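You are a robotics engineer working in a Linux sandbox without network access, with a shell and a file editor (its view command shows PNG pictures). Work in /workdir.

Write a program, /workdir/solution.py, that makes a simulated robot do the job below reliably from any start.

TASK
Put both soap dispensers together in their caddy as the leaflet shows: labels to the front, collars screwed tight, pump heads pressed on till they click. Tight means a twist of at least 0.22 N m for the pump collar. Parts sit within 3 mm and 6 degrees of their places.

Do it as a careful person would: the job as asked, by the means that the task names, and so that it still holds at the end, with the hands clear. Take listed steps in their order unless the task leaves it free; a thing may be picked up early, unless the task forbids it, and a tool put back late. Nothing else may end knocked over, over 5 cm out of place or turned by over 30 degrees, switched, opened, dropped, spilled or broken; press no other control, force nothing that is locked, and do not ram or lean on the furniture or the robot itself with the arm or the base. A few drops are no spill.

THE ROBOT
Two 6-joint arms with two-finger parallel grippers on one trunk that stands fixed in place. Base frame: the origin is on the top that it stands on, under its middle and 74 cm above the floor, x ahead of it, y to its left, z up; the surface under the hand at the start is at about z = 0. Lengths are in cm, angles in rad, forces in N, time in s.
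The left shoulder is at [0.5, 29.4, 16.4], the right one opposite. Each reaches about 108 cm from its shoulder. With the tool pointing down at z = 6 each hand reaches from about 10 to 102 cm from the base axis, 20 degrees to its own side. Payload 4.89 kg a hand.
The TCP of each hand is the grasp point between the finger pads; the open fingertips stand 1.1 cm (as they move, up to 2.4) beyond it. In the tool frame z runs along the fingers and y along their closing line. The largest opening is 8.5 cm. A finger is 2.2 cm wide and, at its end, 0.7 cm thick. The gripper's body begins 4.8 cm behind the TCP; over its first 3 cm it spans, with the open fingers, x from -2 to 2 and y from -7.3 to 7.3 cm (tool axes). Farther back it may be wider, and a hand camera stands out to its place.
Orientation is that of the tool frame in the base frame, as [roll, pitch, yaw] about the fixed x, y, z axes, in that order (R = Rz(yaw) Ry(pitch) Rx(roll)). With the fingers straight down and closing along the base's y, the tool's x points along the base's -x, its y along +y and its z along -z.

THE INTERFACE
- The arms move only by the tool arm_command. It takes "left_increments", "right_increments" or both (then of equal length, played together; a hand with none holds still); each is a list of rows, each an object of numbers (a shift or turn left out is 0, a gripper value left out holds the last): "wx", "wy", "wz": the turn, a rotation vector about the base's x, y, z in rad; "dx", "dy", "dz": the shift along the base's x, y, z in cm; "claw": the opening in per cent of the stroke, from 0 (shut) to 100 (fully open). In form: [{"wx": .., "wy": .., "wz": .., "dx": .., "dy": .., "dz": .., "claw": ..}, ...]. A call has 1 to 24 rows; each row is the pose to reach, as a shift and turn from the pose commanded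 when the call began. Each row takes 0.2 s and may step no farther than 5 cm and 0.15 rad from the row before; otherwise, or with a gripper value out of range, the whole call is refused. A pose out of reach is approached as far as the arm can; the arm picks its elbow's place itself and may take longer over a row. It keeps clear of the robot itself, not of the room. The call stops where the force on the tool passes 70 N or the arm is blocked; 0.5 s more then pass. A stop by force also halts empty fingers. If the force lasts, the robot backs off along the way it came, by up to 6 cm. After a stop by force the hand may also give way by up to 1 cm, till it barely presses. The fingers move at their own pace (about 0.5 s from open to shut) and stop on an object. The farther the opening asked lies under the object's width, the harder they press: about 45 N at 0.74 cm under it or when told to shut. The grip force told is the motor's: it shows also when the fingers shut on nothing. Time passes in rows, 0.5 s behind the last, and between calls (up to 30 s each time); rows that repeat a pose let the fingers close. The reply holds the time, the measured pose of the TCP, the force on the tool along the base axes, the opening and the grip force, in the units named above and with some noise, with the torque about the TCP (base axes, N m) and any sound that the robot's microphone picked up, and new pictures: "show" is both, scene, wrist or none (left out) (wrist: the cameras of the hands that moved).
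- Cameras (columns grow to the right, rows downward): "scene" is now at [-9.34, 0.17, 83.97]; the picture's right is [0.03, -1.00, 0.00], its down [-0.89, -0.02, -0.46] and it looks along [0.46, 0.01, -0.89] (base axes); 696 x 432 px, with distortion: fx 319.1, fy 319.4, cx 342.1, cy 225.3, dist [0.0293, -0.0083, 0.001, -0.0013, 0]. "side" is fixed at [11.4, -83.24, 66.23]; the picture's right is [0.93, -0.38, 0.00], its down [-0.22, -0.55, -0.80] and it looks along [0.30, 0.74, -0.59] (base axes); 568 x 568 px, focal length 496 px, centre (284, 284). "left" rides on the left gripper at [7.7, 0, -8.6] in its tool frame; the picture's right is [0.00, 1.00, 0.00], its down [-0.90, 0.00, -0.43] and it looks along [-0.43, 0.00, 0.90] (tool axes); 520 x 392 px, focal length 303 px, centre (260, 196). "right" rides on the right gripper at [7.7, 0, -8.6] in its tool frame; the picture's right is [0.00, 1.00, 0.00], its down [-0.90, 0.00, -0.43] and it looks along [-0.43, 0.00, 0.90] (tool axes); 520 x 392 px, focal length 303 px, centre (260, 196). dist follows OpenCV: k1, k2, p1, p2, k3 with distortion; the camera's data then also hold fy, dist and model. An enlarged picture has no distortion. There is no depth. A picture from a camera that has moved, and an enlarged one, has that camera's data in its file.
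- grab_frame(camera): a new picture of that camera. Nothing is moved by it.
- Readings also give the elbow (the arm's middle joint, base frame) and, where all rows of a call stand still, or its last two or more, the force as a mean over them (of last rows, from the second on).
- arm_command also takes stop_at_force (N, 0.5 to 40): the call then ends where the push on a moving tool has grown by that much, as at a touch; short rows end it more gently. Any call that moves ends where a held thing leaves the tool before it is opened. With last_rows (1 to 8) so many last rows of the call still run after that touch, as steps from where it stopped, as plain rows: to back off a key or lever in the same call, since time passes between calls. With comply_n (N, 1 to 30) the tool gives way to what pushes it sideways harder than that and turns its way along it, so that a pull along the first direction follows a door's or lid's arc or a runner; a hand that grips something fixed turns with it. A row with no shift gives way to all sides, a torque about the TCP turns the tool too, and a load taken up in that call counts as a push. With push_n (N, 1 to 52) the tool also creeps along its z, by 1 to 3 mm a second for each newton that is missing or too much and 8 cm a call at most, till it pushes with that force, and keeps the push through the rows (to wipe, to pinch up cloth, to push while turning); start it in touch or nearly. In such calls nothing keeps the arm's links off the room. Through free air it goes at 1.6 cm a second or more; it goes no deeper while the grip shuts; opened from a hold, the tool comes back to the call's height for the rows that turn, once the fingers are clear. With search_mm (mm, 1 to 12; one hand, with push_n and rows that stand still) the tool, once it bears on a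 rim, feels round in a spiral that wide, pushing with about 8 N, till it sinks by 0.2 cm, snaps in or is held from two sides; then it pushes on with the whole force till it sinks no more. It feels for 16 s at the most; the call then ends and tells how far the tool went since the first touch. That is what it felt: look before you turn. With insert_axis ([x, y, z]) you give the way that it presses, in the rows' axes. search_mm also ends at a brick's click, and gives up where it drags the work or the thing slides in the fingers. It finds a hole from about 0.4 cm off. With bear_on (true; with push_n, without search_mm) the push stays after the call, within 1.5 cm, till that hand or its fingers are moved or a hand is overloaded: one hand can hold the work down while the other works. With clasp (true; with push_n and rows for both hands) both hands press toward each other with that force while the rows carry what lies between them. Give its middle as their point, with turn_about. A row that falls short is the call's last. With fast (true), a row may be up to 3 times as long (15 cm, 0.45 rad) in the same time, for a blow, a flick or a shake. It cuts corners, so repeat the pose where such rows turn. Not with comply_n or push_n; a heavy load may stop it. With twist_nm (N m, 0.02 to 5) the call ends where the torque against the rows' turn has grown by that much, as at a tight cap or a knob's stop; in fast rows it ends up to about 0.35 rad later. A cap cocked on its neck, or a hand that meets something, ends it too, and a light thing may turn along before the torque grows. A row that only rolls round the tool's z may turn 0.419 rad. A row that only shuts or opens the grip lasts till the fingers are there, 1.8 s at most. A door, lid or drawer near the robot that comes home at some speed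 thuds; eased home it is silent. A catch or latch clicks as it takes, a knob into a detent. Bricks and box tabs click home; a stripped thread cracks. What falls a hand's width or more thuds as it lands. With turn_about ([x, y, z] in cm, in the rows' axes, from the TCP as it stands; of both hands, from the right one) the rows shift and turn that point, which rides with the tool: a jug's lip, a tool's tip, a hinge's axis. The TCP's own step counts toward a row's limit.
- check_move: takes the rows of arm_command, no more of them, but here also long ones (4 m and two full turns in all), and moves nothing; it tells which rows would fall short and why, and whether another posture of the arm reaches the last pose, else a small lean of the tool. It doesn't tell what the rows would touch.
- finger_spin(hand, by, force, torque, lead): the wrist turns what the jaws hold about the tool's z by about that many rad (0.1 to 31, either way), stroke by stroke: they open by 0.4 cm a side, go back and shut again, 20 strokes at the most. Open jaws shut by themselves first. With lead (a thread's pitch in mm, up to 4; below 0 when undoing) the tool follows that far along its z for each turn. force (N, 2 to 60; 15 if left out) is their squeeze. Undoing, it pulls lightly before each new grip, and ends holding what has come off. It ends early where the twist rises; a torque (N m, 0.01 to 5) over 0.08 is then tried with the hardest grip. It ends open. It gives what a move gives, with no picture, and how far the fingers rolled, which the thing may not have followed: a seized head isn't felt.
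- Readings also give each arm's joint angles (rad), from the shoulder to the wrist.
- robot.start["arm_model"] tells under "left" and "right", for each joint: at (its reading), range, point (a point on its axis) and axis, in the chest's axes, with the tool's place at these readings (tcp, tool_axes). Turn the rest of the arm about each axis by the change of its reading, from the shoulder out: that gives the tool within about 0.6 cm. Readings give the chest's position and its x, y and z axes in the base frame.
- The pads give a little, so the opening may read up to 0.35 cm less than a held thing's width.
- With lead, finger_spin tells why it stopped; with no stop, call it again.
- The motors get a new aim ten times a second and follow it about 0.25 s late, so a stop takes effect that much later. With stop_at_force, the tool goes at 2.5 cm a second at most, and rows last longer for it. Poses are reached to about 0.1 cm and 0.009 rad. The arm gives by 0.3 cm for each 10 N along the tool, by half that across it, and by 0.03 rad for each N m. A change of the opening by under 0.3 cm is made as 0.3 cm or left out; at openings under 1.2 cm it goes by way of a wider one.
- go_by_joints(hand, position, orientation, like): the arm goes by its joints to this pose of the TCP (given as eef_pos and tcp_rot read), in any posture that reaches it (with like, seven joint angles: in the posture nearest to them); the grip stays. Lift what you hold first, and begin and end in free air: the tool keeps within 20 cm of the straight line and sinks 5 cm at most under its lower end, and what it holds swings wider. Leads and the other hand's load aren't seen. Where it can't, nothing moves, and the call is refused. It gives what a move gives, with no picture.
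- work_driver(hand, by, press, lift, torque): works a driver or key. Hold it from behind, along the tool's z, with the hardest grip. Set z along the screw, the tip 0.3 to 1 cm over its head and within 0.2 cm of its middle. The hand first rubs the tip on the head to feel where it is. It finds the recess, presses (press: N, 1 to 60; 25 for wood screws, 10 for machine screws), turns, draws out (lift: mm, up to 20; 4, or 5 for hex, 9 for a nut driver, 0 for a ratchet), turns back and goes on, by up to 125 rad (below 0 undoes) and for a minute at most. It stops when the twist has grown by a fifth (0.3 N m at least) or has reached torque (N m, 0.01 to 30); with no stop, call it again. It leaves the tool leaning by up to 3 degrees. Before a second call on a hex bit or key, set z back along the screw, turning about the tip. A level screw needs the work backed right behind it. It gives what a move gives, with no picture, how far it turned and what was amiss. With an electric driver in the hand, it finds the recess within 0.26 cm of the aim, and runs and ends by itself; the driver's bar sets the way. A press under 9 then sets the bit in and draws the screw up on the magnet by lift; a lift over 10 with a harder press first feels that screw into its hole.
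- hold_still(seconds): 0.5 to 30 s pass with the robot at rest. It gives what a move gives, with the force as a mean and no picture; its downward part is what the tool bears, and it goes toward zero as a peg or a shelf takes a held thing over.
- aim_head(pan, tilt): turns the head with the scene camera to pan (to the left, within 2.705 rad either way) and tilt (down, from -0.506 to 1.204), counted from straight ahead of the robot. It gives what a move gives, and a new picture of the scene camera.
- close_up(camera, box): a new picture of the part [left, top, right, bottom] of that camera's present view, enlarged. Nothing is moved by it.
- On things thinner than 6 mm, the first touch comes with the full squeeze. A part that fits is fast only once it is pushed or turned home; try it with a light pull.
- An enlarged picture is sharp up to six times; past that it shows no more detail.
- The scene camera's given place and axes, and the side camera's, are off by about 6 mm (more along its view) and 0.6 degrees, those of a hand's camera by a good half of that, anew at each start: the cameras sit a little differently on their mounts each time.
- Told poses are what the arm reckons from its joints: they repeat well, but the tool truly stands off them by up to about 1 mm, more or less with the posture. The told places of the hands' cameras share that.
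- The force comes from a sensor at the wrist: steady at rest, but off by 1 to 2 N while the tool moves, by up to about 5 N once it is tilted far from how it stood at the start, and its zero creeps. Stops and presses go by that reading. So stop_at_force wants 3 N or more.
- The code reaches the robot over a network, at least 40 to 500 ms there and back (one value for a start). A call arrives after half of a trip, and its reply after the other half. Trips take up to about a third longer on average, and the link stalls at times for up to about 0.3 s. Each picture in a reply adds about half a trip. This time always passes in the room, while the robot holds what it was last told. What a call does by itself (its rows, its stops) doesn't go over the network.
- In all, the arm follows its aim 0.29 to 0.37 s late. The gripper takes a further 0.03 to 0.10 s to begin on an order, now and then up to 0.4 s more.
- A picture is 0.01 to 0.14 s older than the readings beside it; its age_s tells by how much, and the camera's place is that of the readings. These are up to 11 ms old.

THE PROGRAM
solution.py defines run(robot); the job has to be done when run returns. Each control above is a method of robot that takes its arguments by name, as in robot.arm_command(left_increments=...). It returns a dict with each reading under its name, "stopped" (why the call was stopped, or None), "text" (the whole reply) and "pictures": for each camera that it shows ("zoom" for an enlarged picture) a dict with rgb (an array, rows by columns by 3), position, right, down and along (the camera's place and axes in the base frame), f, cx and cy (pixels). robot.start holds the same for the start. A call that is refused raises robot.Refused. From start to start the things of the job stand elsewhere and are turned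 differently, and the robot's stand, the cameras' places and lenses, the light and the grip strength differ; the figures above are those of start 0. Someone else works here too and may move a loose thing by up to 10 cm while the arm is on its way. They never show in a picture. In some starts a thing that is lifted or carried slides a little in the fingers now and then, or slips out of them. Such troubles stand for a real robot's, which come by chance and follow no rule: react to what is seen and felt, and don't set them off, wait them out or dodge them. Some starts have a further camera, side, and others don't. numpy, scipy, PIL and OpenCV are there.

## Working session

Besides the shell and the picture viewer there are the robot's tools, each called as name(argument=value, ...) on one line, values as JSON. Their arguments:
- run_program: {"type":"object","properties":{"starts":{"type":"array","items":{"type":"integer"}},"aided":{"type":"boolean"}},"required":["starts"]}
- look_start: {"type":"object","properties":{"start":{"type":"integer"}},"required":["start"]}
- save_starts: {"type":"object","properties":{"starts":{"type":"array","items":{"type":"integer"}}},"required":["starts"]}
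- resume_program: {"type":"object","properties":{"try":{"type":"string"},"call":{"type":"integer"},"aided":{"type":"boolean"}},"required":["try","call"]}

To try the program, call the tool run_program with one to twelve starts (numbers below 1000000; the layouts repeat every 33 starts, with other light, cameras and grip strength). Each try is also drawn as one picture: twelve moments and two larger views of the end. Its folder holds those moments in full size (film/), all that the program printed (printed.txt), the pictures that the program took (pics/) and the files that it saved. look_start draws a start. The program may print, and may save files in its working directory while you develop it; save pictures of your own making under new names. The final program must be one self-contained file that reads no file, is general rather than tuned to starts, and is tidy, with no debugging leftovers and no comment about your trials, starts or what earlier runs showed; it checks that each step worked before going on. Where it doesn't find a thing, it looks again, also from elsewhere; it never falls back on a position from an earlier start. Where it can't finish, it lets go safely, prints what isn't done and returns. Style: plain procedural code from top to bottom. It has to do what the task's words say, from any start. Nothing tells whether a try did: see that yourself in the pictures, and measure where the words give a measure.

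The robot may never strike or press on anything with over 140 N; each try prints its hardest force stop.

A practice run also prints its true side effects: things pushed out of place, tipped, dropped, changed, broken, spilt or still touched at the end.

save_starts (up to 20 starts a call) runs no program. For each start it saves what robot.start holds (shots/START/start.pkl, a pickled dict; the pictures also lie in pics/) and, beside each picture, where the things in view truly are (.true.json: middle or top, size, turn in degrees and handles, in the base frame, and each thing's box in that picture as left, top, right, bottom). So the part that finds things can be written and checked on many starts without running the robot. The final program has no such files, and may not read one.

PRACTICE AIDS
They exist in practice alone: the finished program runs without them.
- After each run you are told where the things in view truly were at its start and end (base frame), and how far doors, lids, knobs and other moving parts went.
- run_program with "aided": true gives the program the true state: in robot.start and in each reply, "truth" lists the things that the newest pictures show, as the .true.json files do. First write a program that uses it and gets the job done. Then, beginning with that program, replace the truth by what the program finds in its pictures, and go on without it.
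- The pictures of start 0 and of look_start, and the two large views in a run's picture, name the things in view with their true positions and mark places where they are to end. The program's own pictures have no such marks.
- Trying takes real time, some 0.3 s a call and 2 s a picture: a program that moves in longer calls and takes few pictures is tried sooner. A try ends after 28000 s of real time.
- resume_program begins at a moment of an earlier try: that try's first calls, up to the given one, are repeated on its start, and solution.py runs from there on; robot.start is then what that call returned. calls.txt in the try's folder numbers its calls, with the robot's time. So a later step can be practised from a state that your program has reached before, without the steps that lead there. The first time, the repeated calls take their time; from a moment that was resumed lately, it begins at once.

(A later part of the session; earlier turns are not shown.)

```bash
cd /workdir && cat src/a_geometry.py src/b_vision.py
```

```text
import collections
import functools
import itertools
from types import SimpleNamespace

import cv2
import numpy as np
from scipy.spatial import ConvexHull
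from scipy.spatial.transform import Rotation

HANDS = ('left', 'right')
X, Y, Z = np.eye(3)
S = SimpleNamespace()                   # the robot, its last reply and all that is known of the bench


# ---------------------------------------------------------------- frames

def unit(v):
    v = np.asarray(v, float)
    return v / (np.sqrt((v * v).sum(-1, keepdims=True)) + 1e-12)


def frame(place=(0, 0, 0), turn=(0, 0, 0)):
    T = np.eye(4)
    T[:3, :3] = cv2.Rodrigues(np.asarray(turn, float))[0]
    T[:3, 3] = place
    return T


def frame_from_axes(place, axes):
    return frame(place, Rotation.from_matrix(np.transpose(axes)).as_rotvec())


def turned(axis, degrees):
    return frame(turn=axis * np.radians(degrees))


def turn_of(T):
    return Rotation.from_matrix(T[:3, :3]).as_rotvec()


def inverse(T):
    back = T.copy()
    back[:3, :3] = T[:3, :3].T
    back[:3, 3] = -T[:3, 3] @ T[:3, :3]
    return back


def apply(T, points):
    return np.asarray(points, float) @ T[:3, :3].T + T[:3, 3]


def nudged(T, shift, turn, pivot):
    """T turned about the pivot and then shifted, all in the outer frame."""
    return frame(pivot + shift, turn) @ frame(-pivot) @ T


def angle_between(a, b):
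    return np.degrees(np.arccos(np.clip(unit(a) @ unit(b), -1, 1)))


def gap_between(A, B):
    return np.linalg.norm(A[:3, 3] - B[:3, 3])


def is_near(A, B, shift, turn):
    return gap_between(A, B) < shift and np.linalg.norm(turn_of(A @ inverse(B))) < turn


def yaw_of(T):
    return np.degrees(np.arctan2(T[1, 0], T[0, 0]))


def aligning(a, b):
    """The shortest turn that takes the direction a to b."""
    return unit(np.cross(a, b)) * np.radians(angle_between(a, b))


def spread(reach, step):
    return np.linspace(-reach, reach, 2 * int(round(reach / step)) + 1)


def grid(*axes):
    return np.stack(np.meshgrid(*axes, indexing='ij'), -1).reshape(-1, len(axes)).astype(float)


# ---------------------------------------------------------------- shapes
# A shape is a set of convex solids. Its z is its upright axis, its x its front, its origin under its foot.

GREY, DARK, WHITE, SHADE = (0, -1.8, -1.8), (-0.5, -1.0, -1.0), (0.4, -1.5, -1.5), (-1, 0, 0)
AMBER, GREEN, PALE, BLACK, NEUTRAL = (0, 4, 0), (0, -1.6, 0), (2, 0, 0), (-2, 0, 0), (0, 0, 0)
PAPER = (PALE, np.negative(AMBER), np.negative(GREEN))


def ring(z, radius, half_x=0, half_y=0, sides=40):
    """A circle, or with half_x and half_y a rectangle of those half sizes with corners of that radius."""
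    a = (np.arange(sides) + 0.5) * 2 * np.pi / sides
    core = np.maximum([half_x - radius, half_y - radius], 0)
    round_part = np.c_[np.cos(a), np.sin(a)]
    return np.c_[np.sign(round_part) * core + radius * round_part, np.full(sides, z)]


def lathe(*profile, sides=40):
    return np.vstack([ring(*step, sides=sides) for step in profile])


def oblong(z, half_x, half_y, x=0, y=0):
    return np.array([(x + i * half_x, y + j * half_y, z) for i, j in ((1, 1), (-1, 1), (-1, -1), (1, -1))])


def bore_lines(height, radius, chamfer):
    """The rims of a chamfered hole along z, as seen from above and from below."""
    inner = [ring(z, radius) for z in (chamfer, height - chamfer)]
    return ([(path, Z) for path in (ring(height, radius + chamfer), *inner)]
            + [(path, -Z) for path in (ring(0, radius + chamfer), *inner)])


def planes_of(points):
    return np.unique(ConvexHull(points).equations.round(5), axis=0)


def edges_of(points, bend):
    """Rows of start, end, the normals of both faces and whether the edge shows from any side."""
    hull = ConvexHull(points)
    normals = hull.equations[:, :3]
    rows = []
    for i, k in itertools.product(range(len(normals)), range(3)):
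        j = hull.neighbors[i, k]
        if i < j and normals[i] @ normals[j] < 0.99999:
            a, b = hull.points[np.delete(hull.simplices[i], k)]
            rows.append(np.r_[a, b, normals[i], normals[j], angle_between(normals[i], normals[j]) > bend])
    return rows


def make_shape(solids, lines=(), plain=(), bore=0, bend=25, tint=NEUTRAL, tint_aloft=NEUTRAL, spacing=0.15, faint_below=-1):
    """lines: (closed path, normal of its face). plain: solids whose edges aren't looked for. bore: radius of a hole along z.
    tint: weights of log brightness, log red/green and log green/blue that tell the thing from wood; of several, any will do.
    tint_aloft: the same for a thing in the hand or on a bottle. faint_below: edges under this height hardly show against wood."""
    rows = [row for points in solids for row in edges_of(points, bend)]
    rows += [np.r_[a, b, normal, normal, 1] for path, normal in lines for a, b in zip(path, np.roll(path, 1, 0))]
    samples = []
    for row in rows:
        span = row[3:6] - row[:3]
        count = max(1, int(round(np.linalg.norm(span) / spacing)))
        samples += [np.r_[row[:3] + span * (i + 0.5) / count, unit(span), row[6:], np.linalg.norm(span) / count]
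                    for i in range(count)]
    samples = np.reshape(samples, (-1, 14))
    side_a, side_b = (np.c_[normals, -(normals * samples[:, :3]).sum(1)] for normals in (samples[:, 6:9], samples[:, 9:12]))
    solids = [np.asarray(points, float) for points in (*solids, *plain)]
    corners = np.vstack(solids)
    bulk = max(solids, key=lambda points: ConvexHull(points).volume)
    middle, core = ((points.min(0) + points.max(0)) / 2 for points in (corners, bulk))
    return SimpleNamespace(solids=solids, planes=[planes_of(points) for points in solids], corners=corners, middle=middle, core=core,
                           radius=np.linalg.norm(corners - middle, axis=1).max(), height=corners[:, 2].max(), bore=bore,
                           point=samples[:, :3], tangent=samples[:, 3:6], side_a=side_a, side_b=side_b,
                           sharp=samples[:, 12] > 0, length=samples[:, 13], clear=samples[:, 2] > faint_below,
                           tint=np.array(tint, 'f4', ndmin=2).T, tint_aloft=np.array(tint_aloft, 'f4', ndmin=2).T)


POCKETS = {'amber bottle': -4.6, 'green bottle': 4.6}
CADDY_FLOOR, CADDY_TOP, BOARD_TOP = 0.8, 3.6, 1.0
RACK_PLACES = [(-7.5, -4.5, 1.4), (-7.5, 4.5, 1.4)]
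PEGS = [lathe((BOARD_TOP, 0.28), (1.8, 0.28), sides=8) + y * Y for y in (-4.5, 4.5)]
BOTTLE = [np.vstack([lathe((0, 0.8, 2.68, 2.68), (9.18, 0.8, 2.68, 2.68), (9.39, 0.7, 2.51, 2.51), sides=16), ring(9.6, 1.4, sides=16)]),
          lathe((9.4, 1.4), (11.3, 1.4))]
STEM = [lathe((10.14, 0.385), (13.29, 0.385), (13.4, 0.285), sides=24)]
NOZZLE = lathe((1, 0.12, 0.29, 0.39), (3.94, 0.12, 0.29, 0.39), sides=12)[:, ::-1] + 1.65 * Z
MOUTH = [(ring(11.3, 1.4), Z), (ring(11.3, 1.1), Z)]
SHAPES = {
    'caddy': make_shape([], [(oblong(CADDY_TOP, 4.4, 9), Z)] + [(oblong(CADDY_TOP, 2.78, 2.78, y=y), Z) for y in POCKETS.values()],
                        [grid((-4.4, 4.4), (-9, 9), (0, CADDY_TOP))], spacing=0.4),
    'bottle board': make_shape([grid((-10, 10), (-10, 10), (0, BOARD_TOP))], tint=PALE, spacing=1),
    'pump board': make_shape([grid((-11, 11), (-11, 11), (0, BOARD_TOP)), grid((-8.95, -6.05), (-7.1, 7.1), (10.6, 11.4))],
                             plain=[grid((-8.5, -6.5), (-1.5, 1.5), (BOARD_TOP, 10.6))] + PEGS, tint=PALE, spacing=1),
    'leaflet': make_shape([[(x - back, y, z) for x, z in ((9.65, 0), (-3.8, 26.5)) for y in (-21, 21) for back in (0, 0.4)]],
                          plain=[[(x, y, z) for x, z in ((9.2, 0), (-9.65, 0), (-4.2, 26.2)) for y in (-21, 21)]], tint=GREY, spacing=1.5),
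    'basket': make_shape([lathe((0, 3.5, 15, 10.5), (6.5, 4, 16, 11.5), sides=16)], tint=(0.8, 0, 1.2), spacing=1.5),
    'amber bottle': make_shape(BOTTLE, MOUTH, bend=180, tint=AMBER, tint_aloft=AMBER, spacing=0.4),
    'green bottle': make_shape(BOTTLE, MOUTH, bend=180, tint=GREEN, tint_aloft=GREEN, spacing=0.4),
    'label': make_shape([grid((2.69, 2.7), (-1.75, 1.75), (4.25, 7.75))], tint=PAPER, tint_aloft=PAPER),
    'seal': make_shape([lathe((0.63, 1.39), (0.8, 1.39)), lathe((0, 1.05), (0.63, 1.05))],
                       bore_lines(0.8, 0.775, 0.07), bore=0.775, tint=GREY, tint_aloft=PALE),
    'insert': make_shape([*STEM, lathe((10, 1.3), (10.14, 1.3)), lathe((6.3, 0.33), (6.97, 0.75), (10, 0.75), sides=24),
                          lathe((0, 0.265), (6.3, 0.265), sides=16)], tint=WHITE, faint_below=6.3),
    'stem': make_shape(STEM, spacing=0.1),
    'collar': make_shape([lathe((0, 1.75), (2, 1.74))], [(ring(2, 0.425), Z), (ring(0, 1.45), -Z)], tint=AMBER),
    'sleeve': make_shape([lathe((0, 0.717), (0.04, 0.757), (1.16, 0.757), (1.2, 0.717))],
                         bore_lines(1.2, 0.42, 0.09), bore=0.42, tint=(GREY, SHADE), spacing=0.1),
    'head': make_shape([lathe((1.2, 1.3), (2, 1.3), (2.2, 1.1)), lathe((0, 0.8), (1.2, 0.8)), NOZZLE,
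                        lathe((1.12, 0.22), (1.4, 0.22), sides=12) + 3.55 * X],
                       [(ring(2.2, 1.1), Z)], bend=180, tint=DARK, tint_aloft=BLACK),
    'arm base': make_shape([], plain=[lathe((0, 7.6), (2, 7.6), sides=16), lathe((0, 6.1), (22.5, 6.1), sides=16)]),
    'mast': make_shape([], plain=[grid((-11, 9), (-5.3, 5.3), (0, 13)), np.r_[ring(10, 3, sides=8), ring(80, 3, sides=8) - 12.5 * X],
                                  grid((-22, -1), (-11, 11), (72, 95))]),
    'walls': make_shape([], plain=[grid((-99, 99), (90, 130), (0, 150)), grid((38, 80), (-99, 130), (0, 150)),
                                   [(x, y, z) for x, z in ((17, 74), (17, 150), (40, 150), (40, 62)) for y in (-99, 130)]]),
    'unknown': make_shape([], plain=[grid((14, 70), (-15, 70), (0, 15)), grid((50, 70), (-40, 45), (0, 27))]),
}


def fingertip(gap):
    """How far the fingertips stand beyond the TCP at that opening."""
    return np.sqrt(5.71 ** 2 - (gap / 2 - 0.49) ** 2) - 3.25


@functools.lru_cache(None)
def gripper_shape(gap):
    """The fingers and the palm in the tool frame, as far as the hand camera can see them. A narrow gap is too dark to see into."""
    tip, y = fingertip(gap), gap / 2
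    finger = [grid((-1.1, 1.1), (y if gap > 1 else 0, y + 0.7), (tip - 3.75, tip)),
              grid((-0.8, 0.8), (y + 0.7, y + 1.35), (tip - 3.75, tip - 0.5)),
              np.array([(x, *p) for x in (-1.8, 1.8) for p in ((y + 0.2, tip - 3.6), (y + 3.1, tip - 4.2), (7, -8), (1, -8))])]
    return make_shape([], plain=finger + [points * (1, -1, 1) for points in finger] + [grid((-2, 2), (-3, 3), (-10, -4.8))])


def make_thing(kind, pose):
    return SimpleNamespace(kind=kind, shape=SHAPES[kind], pose=pose, score=0.0, tried=[], clicked=False)


def middle_of(thing):
    return apply(thing.pose, thing.shape.middle)


def core_of(thing):
    """The middle of the thing's bulkiest solid."""
    return apply(thing.pose, thing.shape.core)


def lowest_of(thing):
    return apply(thing.pose, thing.shape.corners)[:, 2].min()


def is_aloft(shape, pose):
    return apply(pose, shape.corners)[:, 2].min() > 2.0


def tilt_of(pose):
    return angle_between(pose[:3, 2], Z)


def planes_in(things):
    """The planes of all the things' solids in the outer frame, solid by solid."""
    return [planes @ back for thing in things for back in [inverse(thing.pose)] for planes in thing.shape.planes]


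def screened(points, eye, solids, grown=-0.03):
    """For each point and each solid, grown by so much: whether the solid hides the point from the eye."""
    if not solids:
        return np.zeros((len(points), 0), bool)
    planes, firsts = np.vstack(solids), np.cumsum([0] + [len(planes) for planes in solids[:-1]])
    start = planes[:, :3] @ points.T + (planes[:, 3:] - grown)
    slope = planes[:, :3] @ (eye - points).T + 1e-9
    crossing = -start / slope
    enters = np.maximum.reduceat(np.where(slope < 0, crossing, 0), firsts)
    leaves = np.minimum.reduceat(np.where(slope > 0, crossing, 1), firsts)
    return (np.maximum(enters, 0) < np.minimum(leaves, 1)).T


def self_screened(points, eye, shape):
    hidden = screened(points, eye, shape.planes).any(1)
    if shape.bore:
        mouth = shape.height - 0.1 if eye[2] > 0 else 0.1
        leaving = points + (eye - points) * ((mouth - points[:, 2:]) / (eye[2] - points[:, 2:])).clip(0, 1)
        hidden &= np.maximum(np.hypot(*points.T[:2]), np.hypot(*leaving.T[:2])) > shape.bore + 0.02
    return hidden


def outline(shape, pose, eye, screens, count, faint=False):
    """Up to that many points on the edges that the eye sees past the screens, in the shape's frame.
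    With them their directions, outward normals (0 off the silhouette), the length per point and the share that is seen."""
    local_eye = apply(inverse(pose), eye)
    a, b = (side[:, :3] @ local_eye + side[:, 3] > 0 for side in (shape.side_a, shape.side_b))
    seen = np.flatnonzero(np.where(shape.sharp, a | b, a != b) & (shape.clear | faint))
    run = np.cumsum(shape.length[seen])
    if not len(seen):
        return SimpleNamespace(point=np.zeros((0, 3)))
    seen = seen[np.searchsorted(run, (np.arange(count) + 0.5) / count * run[-1])]
    points, ray = shape.point[seen], unit(local_eye - shape.point[seen])
    outward = unit(np.cross(shape.tangent[seen], ray))
    outward *= np.sign((outward * (shape.side_a[seen] + shape.side_b[seen])[:, :3]).sum(1))[:, None]
    hidden, inner = self_screened(np.r_[points, points + 0.15 * outward - ray * 2 * shape.radius], local_eye, shape).reshape(2, -1)
    outward[(a == b)[seen] | inner] = 0
    free = ~hidden & ~screened(apply(pose, points), eye, screens).any(1)
    return SimpleNamespace(point=points[free], tangent=shape.tangent[seen][free], outward=outward[free], length=run[-1] / count,
                           share=free.sum() / max(1, (~hidden).sum()))

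# ---------------------------------------------------------------- pictures

def camera_pose(picture):
    return frame_from_axes(picture['position'], [picture['right'], picture['down'], picture['along']])


def make_view(hand, picture, gap):
    """A picture with its colour and edge maps. Edges are kept as doubled-angle vectors."""
    smooth = cv2.GaussianBlur(picture['rgb'].astype('f4'), (0, 0), 1.0)
    level = cv2.GaussianBlur(smooth, (0, 0), 4) + 10
    gx, gy = (cv2.Sobel(smooth, -1, *order, scale=1 / 8) / level for order in ((1, 0), (0, 1)))
    edges = np.dstack([(gx * gx - gy * gy).sum(2), (2 * gx * gy).sum(2)])
    r, g, b = np.moveaxis(np.log(smooth + 6), 2, 0)
    told = camera_pose(picture)
    fingers = SimpleNamespace(shape=gripper_shape(round(gap, 1)), pose=told @ inverse(S.mount[hand]))
    return SimpleNamespace(hand=hand, told=told, f=picture['f'], centre=np.array([picture['cx'], picture['cy']]) - 0.5,
                           size=np.array(smooth.shape[1::-1]), colour=np.dstack([(r + g + b) / 3, r - g, g - b]), edges=edges,
                           fingers=fingers, maps={})


def eye_pose(view):
    return view.told @ S.correction[view.hand]


def project(view, points):
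    local = apply(inverse(eye_pose(view)), points)
    return local[..., :2] / np.maximum(local[..., 2:], 0.1) * view.f + view.centre


def pixels_per_cm(view, point):
    return view.f / max(apply(inverse(eye_pose(view)), point)[2], 1.0)


def in_picture(view, pixels, border=3):
    inside = (pixels > border) & (pixels < view.size - 1 - border)
    return inside[..., 0] & inside[..., 1]


def sample(image, pixels):
    """The image's values at a two-dimensional array of pixels."""
    return cv2.remap(image, np.ascontiguousarray(pixels, 'f4'), None, cv2.INTER_LINEAR, borderMode=cv2.BORDER_REPLICATE)


def saturated(power):
    return power / (power + 0.04 ** 2)


def across(edges, normals):
    """How strongly the sampled edge vectors run across the normals."""
    x, y = normals[..., 0], normals[..., 1]
    return edges[..., 0] * (x * x - y * y) + edges[..., 1] * 2 * x * y


def blurred_edges(view, blur):
    """Edges thinned to lines, then spread so that a clear one gives about 1 within the blur (pixels)."""
    if 'thin' not in view.maps:
        power = np.linalg.norm(view.edges, axis=2)
        angle = np.arctan2(view.edges[..., 1], view.edges[..., 0]) / 2
        here, step = np.dstack(np.meshgrid(*map(np.arange, view.size))), np.dstack([np.cos(angle), np.sin(angle)])
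        crest = (power >= sample(power, here + step)) & (power > sample(power, here - step))
        view.maps['thin'] = view.edges * (crest * saturated(power) / (power + 1e-12))[..., None]
    blur = 1.3 ** round(np.log(max(blur, 0.8)) / np.log(1.3))
    if blur not in view.maps:
        view.maps[blur] = cv2.GaussianBlur(view.maps['thin'], (0, 0), blur) * np.float32(2.5 * blur)
    return view.maps[blur]


def cover(view, things, margin=4):
    """A mask that is 0 where the fingers or the things are in the picture and 1 elsewhere."""
    mask = np.ones(view.size[::-1], 'f4')
    for thing in (view.fingers, *things):
        for points in thing.shape.solids:
            corners = project(view, apply(thing.pose, points)).clip(-9000, 9000).astype('i4')
            cv2.fillConvexPoly(mask, cv2.convexHull(corners), 0)
    mask[[0, -1]] = mask[:, [0, -1]] = 0
    return cv2.erode(mask, np.ones((2 * margin + 1,) * 2, 'u1'))


# ---------------------------------------------------------------- matching shapes to pictures

def sights(middle, radius, views, others):
    """The views that take in a ball at that place, each with the solids that may hide some of it."""
    found, solids = [], planes_in(others)
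    for view in views:
        if in_picture(view, project(view, middle), -radius * pixels_per_cm(view, middle)):
            around = solids + planes_in([view.fingers])
            near = screened(middle[None], eye_pose(view)[:3, 3], around, radius)[0]
            found.append((view, list(itertools.compress(around, near))))
    return found


def support(shape, pose, shifts, view, edge, blur):
    """For each shift of the pose and each point of the edge: its pixel, and how well edges and colour bear it out (up to 1)."""
    back = inverse(eye_pose(view))
    to_eye = back @ pose
    local = (apply(to_eye, edge.point) + (shifts @ back[:3, :3].T)[:, None]).astype('f4')
    rays = local[..., :2] / np.maximum(local[..., 2:], 1)
    pixels = rays * np.float32(view.f) + view.centre.astype('f4')
    along = (edge.tangent @ to_eye[:3, :3].T).astype('f4')
    normals = (along[:, :2] - rays * along[:, 2:])[..., ::-1] * np.float32([1, -1])
    scale = pixels_per_cm(view, apply(pose, shape.middle))
    value = (across(sample(blurred_edges(view, blur * scale), pixels), normals) / (normals ** 2).sum(2)).clip(0, 1)
    rim, tint = edge.outward.any(1), shape.tint_aloft if is_aloft(shape, pose) else shape.tint
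    if tint.any() and rim.any():
        out = (edge.outward[rim] @ to_eye[:3, :3].T).astype('f4')
        out = (out[:, :2] - rays[:, rim] * out[:, 2:]) * np.float32(max(1.5, (blur + 0.03 * shape.radius) * scale))
        contrast = (sample(view.colour, pixels[:, rim] - out) - sample(view.colour, pixels[:, rim] + out)) @ tint
        value[:, rim] = (value[:, rim] + contrast.max(2).clip(-1, 1)) / 2
    return pixels, value


def rate(shape, pose, shifts, seen_in, blur, strict=False):
    """How well the shape shows in the sights, for each shift of the pose: 0 (not) to 1.
    strict: the weaker half of the silhouette counts as much as all the rest."""
    total, weight, most = np.zeros(len(shifts)), np.zeros(len(shifts)), 0
    for view, screens in seen_in:
        edge = outline(shape, pose, eye_pose(view)[:3, 3], screens, 72, is_aloft(shape, pose))
        if len(edge.point) > 3:
            pixels, value = support(shape, pose, shifts, view, edge, blur)
            inside, scale = in_picture(view, pixels), pixels_per_cm(view, apply(pose, shape.middle))
            rim = np.sort(value[0, inside[0] & edge.outward.any(1)])
            if strict and len(rim) > 3:
                value = (value + rim[:len(rim) // 2].mean()) / 2
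            total += (value * inside).mean(1) * edge.share * scale
            weight += inside.mean(1) * edge.share * scale
            most = max(most, scale)
    return total / (weight + 0.25 * most + 1e-9)


def likeliest(shape, poses, shifts, seen_in, blur):
    """The best rating among all the poses with all the shifts, and the pose that has it."""
    scores = np.array([rate(shape, pose, shifts, seen_in, blur) for pose in poses])
    which, shift = np.unravel_index(scores.argmax(), scores.shape)
    return scores.max(), frame(shifts[shift]) @ poses[which]


def score_of(thing, seen_in):
    return rate(thing.shape, thing.pose, np.zeros((1, 3)), seen_in, 0.03, strict=True)[0]


def outlines(thing, seen_in):
    edges = [(view, outline(thing.shape, thing.pose, eye_pose(view)[:3, 3], screens, 130, faint=True)) for view, screens in seen_in]
    return [(view, edge) for view, edge in edges if len(edge.point) > 3]


def measure(thing, view, edge, reach):
    """For each edge point: the point, the gradient of its pixel offset by its place, the offset to the nearest edge, a weight."""
    pose = eye_pose(view)
    to_eye = inverse(pose) @ thing.pose
    local, along = apply(to_eye, edge.point), edge.tangent @ to_eye[:3, :3].T
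    depth = np.maximum(local[:, 2:], 1)
    rays, scale = local[:, :2] / depth, view.f / depth
    pixels, along = rays * view.f + view.centre, (along[:, :2] - rays * along[:, 2:]) * scale
    span = edge.length * np.hypot(*along.T) * in_picture(view, pixels)
    along = unit(along)
    normals = along[:, ::-1] * (1, -1)
    sigma = max(1.2, reach * scale.mean())
    steps = spread(2.5 * sigma + 1.5, 1)
    line = (pixels[:, None] + steps[:, None] * normals[:, None]).astype('f4')
    edges = sum(sample(view.edges, line + (k * along[:, None]).astype('f4')) for k in (-1.5, 0, 1.5)) / 3
    strength = np.sqrt(np.maximum(across(edges, normals[:, None]), 0))
    before, at, after = strength[:, :-2], strength[:, 1:-1], strength[:, 2:]
    merit = ((at >= before) & (at > after)) * saturated(at ** 2) * np.exp(-0.5 * (steps[1:-1] / sigma) ** 2)
    best = np.arange(len(local)), merit.argmax(1)
    before, at, after = before[best], at[best], after[best]
    offsets = steps[1:-1][best[1]] + ((after - before) / (2 * np.maximum(2 * at - before - after, 1e-9))).clip(-1, 1) * (steps[1] - steps[0])
    slopes = (np.c_[normals, -(normals * rays).sum(1)] * scale) @ pose[:3, :3].T
    return apply(thing.pose, edge.point), slopes, offsets, merit[best] * span / (span.sum() / 40 + 6) / sigma ** 2


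def fit(thing, seen_in, give, reach, axes=np.eye(3)):
    """Moves the thing onto its edges. give: how far it may shift (cm) and turn (rad) along each of the axes."""
    prior, moved = np.diag(1 / np.square(give)), np.zeros(6)
    for steps in ((1, 0.7, 0.5), (0.35, 0.25, 0.15), (0.08, 0, 0)):
        edges = outlines(thing, seen_in)
        for step in steps:
            pivot = middle_of(thing)
            normal, pull = prior.copy(), -prior @ moved
            for view, edge in edges:
                points, slopes, offsets, weights = measure(thing, view, edge, step * reach)
                J = np.hstack([slopes @ axes, np.cross(points - pivot, slopes) @ axes])
                normal += J.T * weights @ J
                pull += J.T * weights @ offsets
            change = np.linalg.solve(normal, pull)
            moved += change
            thing.pose = nudged(thing.pose, axes @ change[:3], axes @ change[3:], pivot)
    thing.score = score_of(thing, seen_in)
    return thing.score


def refit(thing, seen_in, spans, give, axes=np.eye(3), poses=None):
    """Looks for the fitted thing, or for any of the poses, up to so many cm off along each of the axes,
    and for a head's nozzle to either side. Moves the thing if it shows clearly better there."""
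    step = min(0.25, 0.12 * thing.shape.radius)
    poses = poses or [thing.pose @ turned(Z, spin) for spin in (spread(24, 3) if thing.kind == 'head' else [0])]
    shifts = grid(*[spread(span, step) for span in spans]) @ axes.T
    rival = make_thing(thing.kind, likeliest(thing.shape, poses, shifts, seen_in, 0.5 * step)[1])
    if fit(rival, seen_in, give, step, axes) > thing.score + 0.06:
        thing.pose, thing.score = rival.pose, rival.score
    return thing.score


def fit_mount(hand, caddy, seen_in):
    """Finds how the camera sits on the hand, together with the caddy's place, from views at several wrist angles."""
    caddy.score = 0
    refit(caddy, seen_in[:1], (2, 2, 0), (1, 1, 0.003, 0.0005, 0.0005, 0.1))
    shifts = grid(spread(1.6, 0.2), spread(1.6, 0.2), [0])
    offsets = shifts @ eye_pose(seen_in[0][0])[:3, :3]
    best = np.argmax(sum(rate(caddy.shape, caddy.pose, shifts - offsets @ eye_pose(sight[0])[:3, :3].T, [sight], 0.15) for sight in seen_in))
    caddy.pose, S.correction[hand] = frame(shifts[best]) @ caddy.pose, S.correction[hand] @ frame(offsets[best])
    prior = np.diag(1 / np.square([1, 1, 0.02, 0.001, 0.001, 0.1] + [0.4, 0.4, 0.6] + [0.005] * 3))
    moved = np.zeros(12)
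    for step in np.r_[0.3 * 0.75 ** np.arange(9), 0, 0, 0]:
        pivot = middle_of(caddy)
        normal, pull = prior.copy(), -prior @ moved
        for view, edge in outlines(caddy, seen_in):
            points, slopes, offsets, weights = measure(caddy, view, edge, step)
            R, eye = eye_pose(view)[:3, :3], eye_pose(view)[:3, 3]
            J = np.hstack([slopes, np.cross(points - pivot, slopes), -slopes @ R, -np.cross(points - eye, slopes) @ R])
            normal += J.T * weights @ J
            pull += J.T * weights @ offsets
        change = np.linalg.solve(normal, pull)
        moved += change
        caddy.pose = nudged(caddy.pose, change[:3], change[3:6], pivot)
        S.correction[hand] = S.correction[hand] @ frame(change[6:9], change[9:])
    return [score_of(caddy, [sight]) for sight in seen_in]
```

```bash
cd /workdir && cat src/c_find.py
```

```text
# ---------------------------------------------------------------- finding things

FREE = (1, 1, 1, 0.3, 0.3, 0.3)
TIPPING = (1, 1, 0.003, 0.04, 0.04, 0.1)
LEVEL = (1, 1, 0.003, 0.0005, 0.0005, 0.3)
BOARDS = ('bottle board', 'pump board')
FIXTURES = {'caddy': ((18, 48), (-25, 35), 50), 'pump board': ((22, 48), (-42, 12), 20), 'bottle board': ((22, 48), (10, 56), 25),
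            'leaflet': ((44, 70), (-20, 32), 20), 'basket': ((24, 48), (-70, -26), 12)}


def of_kind(*kinds):
    return [thing for thing in S.things if thing.kind in kinds]


def all_but(*things):
    return [other for other in S.things if not any(other is thing for thing in things)]


def sights_of(thing, views, reach=0.5):
    return sights(middle_of(thing), thing.shape.radius + reach, views, all_but(thing))


def depth_in(thing, points):
    """The points' distances from the thing, at the least; below 0 inside it."""
    local = apply(inverse(thing.pose), points)
    return np.min([(local @ planes[:, :3].T + planes[:, 3]).max(1) for planes in thing.shape.planes], axis=0)


def ground_under(place):
    """The height of what a thing at that place would lie on."""
    for caddy, y in itertools.product(of_kind('caddy'), POCKETS.values()):
        if np.abs(apply(inverse(caddy.pose), place)[:2] - (0, y)).max() < 2.2:
            return CADDY_FLOOR
    for kinds, top in ((['caddy'], CADDY_TOP), (BOARDS, BOARD_TOP)):
        if any(depth_in(thing, [(*place[:2], top - 0.5)])[0] < 0 for thing in of_kind(*kinds)):
            return top
    return 0.0


def grounds_near(place, reach):
    return set(map(ground_under, place + grid((-reach, reach), (-reach, reach), [0])))


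def resting(shape, turn, place, ground, seen_in=()):
    """The pose with that turn and its lowest point on the ground. Its core is over the place, or in line with it as it is seen."""
    pose = turn.copy()
    pose[:3, 3] = 0
    pose[2, 3] = ground - apply(pose, shape.corners)[:, 2].min()
    ray, offset = sum([unit(eye_pose(view)[:3, 3] - place) for view, _ in seen_in], 0.01 * Z), place - apply(pose, shape.core)
    pose[:2, 3] = (offset - ray / ray[2] * offset[2])[:2]
    return pose


def find_fixture(kind, views, others):
    """Searches the bench for a piece of furniture that faces the robot."""
    shape, (x_range, y_range, yaw_reach) = SHAPES[kind], FIXTURES[kind]
    centre = np.array([np.mean(x_range), np.mean(y_range), 0])
    places = grid(np.arange(*x_range), np.arange(*y_range), [0])
    for other in others:
        places = places[depth_in(other, places + 0.5 * Z) > np.abs(shape.corners[:, :2]).max(0).min() - 3]
    shifts = places - centre
    masks, found = [cover(view, []) for view in views], []
    for yaw in 180 + spread(yaw_reach, 70 / shape.radius):
        pose = frame(centre) @ turned(Z, yaw)
        edge = outline(shape, pose, centre + (-20, 0, 200), [], 60)
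        total, weight = 0, 15
        for view, mask in zip(views, masks):
            pixels, value = support(shape, pose, shifts, view, edge, 0.6)
            shown = sample(mask, pixels)
            total, weight = total + (value * shown).sum(1), weight + shown.sum(1)
        found.append(((total / weight).max(), frame(shifts[(total / weight).argmax()]) @ pose))
    things = [make_thing(kind, pose) for _, pose in sorted(found, key=lambda entry: -entry[0])[:3]]
    return max(things, key=lambda thing: fit(thing, sights(middle_of(thing), shape.radius, views, others), LEVEL, 0.8))


def blobs(kind, views, count):
    """The places where the kind's colour stands out most from its surroundings on nearly all sides."""
    shape, step = SHAPES[kind], 0.3
    xs, ys = np.arange(2, 72, step), np.arange(-62, 74, step)
    size, heights = (2.0, (2.7, 5.7)) if kind in POCKETS else (min(0.45 * shape.radius, 0.8), np.add((0.3, 1.3), 0.5 * min(shape.core[2], 2)))
    around = np.round(ring(0, 3.5 * size / step, sides=8)[:, :2]).astype(int)
    masks = [cover(view, [thing for thing in S.things if thing.kind not in (*BOARDS, 'walls')]) for view in views]
    found = []
    for z in heights:
        cells = grid(xs, ys, [z]).reshape(len(xs), len(ys), 3)
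        total = weight = 0
        for view, mask in zip(views, masks):
            pixels = project(view, cells)
            seen = sample(mask, pixels)
            share = cv2.GaussianBlur(seen, (0, 0), size / step) + 1e-6
            tinted = sample(view.colour, pixels) @ shape.tint
            if kind in POCKETS:                 # labels and other things count as no less than wood
                wood = np.median(view.colour[::8, ::8] @ shape.tint)
                tinted = cv2.morphologyEx(tinted.clip(wood), cv2.MORPH_CLOSE, np.ones((17, 17)))[..., None]
            value = np.atleast_3d(cv2.GaussianBlur(tinted * seen[..., None], (0, 0), size / step)) / share[..., None]
            known = np.where(share[..., None] > 0.3, value, -9)
            contrasts = np.sort([(value - np.roll(known, offset, (0, 1))).max(2) for offset in around], axis=0)
            share *= seen * (contrasts[3] < 5)
            total, weight = total + share * contrasts[min(int(shape.radius / 1.4), 3)], weight + share
        response = total / (weight + 0.3)
        peaks = (response == cv2.dilate(response, np.ones((int(3 * size / step) | 1,) * 2))) & (response > 0.05)
        found += zip(response[peaks], cells[peaks])
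    places = []
    for _, place in sorted(found, key=lambda entry: -entry[0]):
        if all(np.hypot(*(place - other)[:2]) > 2 * size for other in places):
            places.append(place)
    return places[:count]


def attitudes(kind, tilt):
    """Turns in which a thing of that kind may lie at that tilt."""
    if tilt in (0, 180):
        spins = range(0, 90, 15) if kind in POCKETS else range(0, 360, 15) if kind == 'head' else [0]
        return [turned(Z, spin) @ turned(Y, tilt) for spin in spins]
    rolls = (0, 30, 60) if kind in POCKETS else (76, -76) if kind == 'head' and tilt > 45 else [0]
    headings = range(0, 360, 10 if kind == 'insert' else 30 if tilt < 50 and kind != 'head' else 18)
    return [turned(Z, heading) @ turned(Y, tilt) @ turned(Z, roll) for heading in headings for roll in rolls]


def is_sunk(thing, ground):
    """Whether some of the thing that lies on that ground would be inside a piece of furniture."""
    furniture = [other for other in of_kind(*FIXTURES, 'arm base', 'mast') if (other.kind, ground) != ('caddy', CADDY_FLOOR)]
    return any(depth_in(other, apply(thing.pose, thing.shape.corners)).min() < -0.35 for other in furniture)


def settle(thing, seen_in, reach):
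    """Fits the thing freely. A pose close to that in which it rests on the ground is the likelier, most of all if it lies flat."""
    fit(thing, seen_in, FREE, reach)
    if not seen_in or lowest_of(thing) > 5:
        return thing.score
    is_bottle, middle = thing.kind in POCKETS, core_of(thing)
    faces = (-Z, X, -X, Y, -Y) if is_bottle else (-Z, Z)
    down = min((thing.pose[:3, :3] @ face for face in faces), key=lambda normal: normal[2])
    is_flat = angle_between(down, -Z) < (6 if is_bottle else 25)
    turns = [(frame(turn=aligning(down, -Z)) @ thing.pose, LEVEL, 1.0)] * bool(is_flat)
    turns += [] if is_bottle else [(thing.pose, TIPPING, 0.7 if is_flat or thing.kind == 'sleeve' else 0.9)]
    is_hanging = thing.kind == 'insert' and is_flat
    grounds = (RACK_PLACES[0][2], 2.3) if is_hanging else grounds_near(middle, 0.4 if is_flat else 0.4 + 0.4 * thing.shape.radius)
    thing.score *= 0.88 if is_bottle else 0.5
    for (turn, give, trust), ground in itertools.product(turns, grounds):
        rival = make_thing(thing.kind, resting(thing.shape, turn, middle, ground, seen_in))
        if abs(core_of(rival) - middle)[2] < 2 and trust * fit(rival, seen_in, give, 0.5 * reach) > thing.score:
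            if is_hanging or not is_sunk(rival, ground):
                thing.pose, thing.score = rival.pose, trust * rival.score
    return thing.score


def identify(kind, place, views, tilts, reach, others, ground=None):
    """The thing of that kind near the place that suits the views best."""
    shape, step = SHAPES[kind], min(0.7, 0.2 * SHAPES[kind].radius)
    shifts, guesses = grid(spread(reach, step), spread(reach, step), [0]), []
    for level in [ground] if ground else grounds_near(place, min(reach, 1.2)):
        seen_in = sights(np.r_[place[:2], level + shape.middle[2]], shape.radius + reach, views, others)
        for tilt in tilts:
            poses = [resting(shape, turn, place, level, seen_in) for turn in attitudes(kind, tilt)]
            guesses.append((*likeliest(shape, poses, shifts, seen_in, step / 2), seen_in))
    best = max(score for score, _, _ in guesses)
    things = [(make_thing(kind, pose), seen_in) for score, pose, seen_in in guesses if score >= best - 0.25 * abs(best)]
    return max(things, key=lambda entry: settle(*entry, 0.7 * step))[0]


TILTS = {'amber bottle': (0, 18, 40, 62, 90), 'green bottle': (0, 18, 40, 62, 90), 'seal': (0, 45, 135, 180),
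         'collar': (0, 30, 90, 180), 'sleeve': (0, 90), 'head': (0, 18, 69, 90, 180), 'insert': (90,)}


def rack_poses():
    return [board.pose @ frame(place) for board in of_kind('pump board') for place in RACK_PLACES]


def find_parts(kind, views, count):
    """What may be parts of that kind, the clearest first. Tipped poses are tried where upright ones don't make up the count."""
    reach = 4.2 if kind in POCKETS else 0.35 * SHAPES[kind].radius + 0.3
    racked = [make_thing(kind, pose) for pose in rack_poses() if kind == 'insert']
    racked = [insert for insert in racked if fit(insert, sights_of(insert, views), LEVEL, 0.2) > 0.14]
    if len(racked) >= count:
        return sorted(racked, key=lambda thing: -thing.score)
    places = blobs(kind, views, 2 if kind in POCKETS else 7)
    found = [identify(kind, place, views, TILTS[kind][:None if kind in POCKETS else 1], reach, S.things) for place in places]
    for i in np.argsort([-thing.score for thing in found]):
        if sum(thing.score > 0.3 for thing in found) < count and found[i].score < 0.3 and kind not in POCKETS:
            found[i] = identify(kind, places[i], views, TILTS[kind], reach, S.things)
    return sorted(racked + found, key=lambda thing: -thing.score)


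def label_signs(bottle, views):
    """For the bottle's front, left, back and right: above 0 where the label shows, below 0 where the side is seen bare, else 0."""
    signs = np.zeros(4)
    for side in range(4):
        label = make_thing('label', bottle.pose @ turned(Z, 90 * side))
        points = apply(label.pose, grid([2.7], spread(1.75, 0.9), 6 + spread(1.75, 0.9)))
        shifts = grid([0], spread(0.2, 0.1), spread(0.2, 0.1)) @ label.pose[:3, :3].T
        for view, screens in sights(middle_of(label), label.shape.radius, views, all_but(bottle)):
            eye = eye_pose(view)[:3, 3]
            slant = unit(eye - middle_of(label)) @ label.pose[:3, 0]
            shown = np.mean(in_picture(view, project(view, points)) & ~screened(points, eye, screens).any(1))
            if slant > 0.25 and shown > 0.6:
                score = rate(label.shape, label.pose, shifts, [(view, screens)], 0.05).max()
                signs[side] += (score - 0.38) * slant * pixels_per_cm(view, middle_of(label))
    return signs
```

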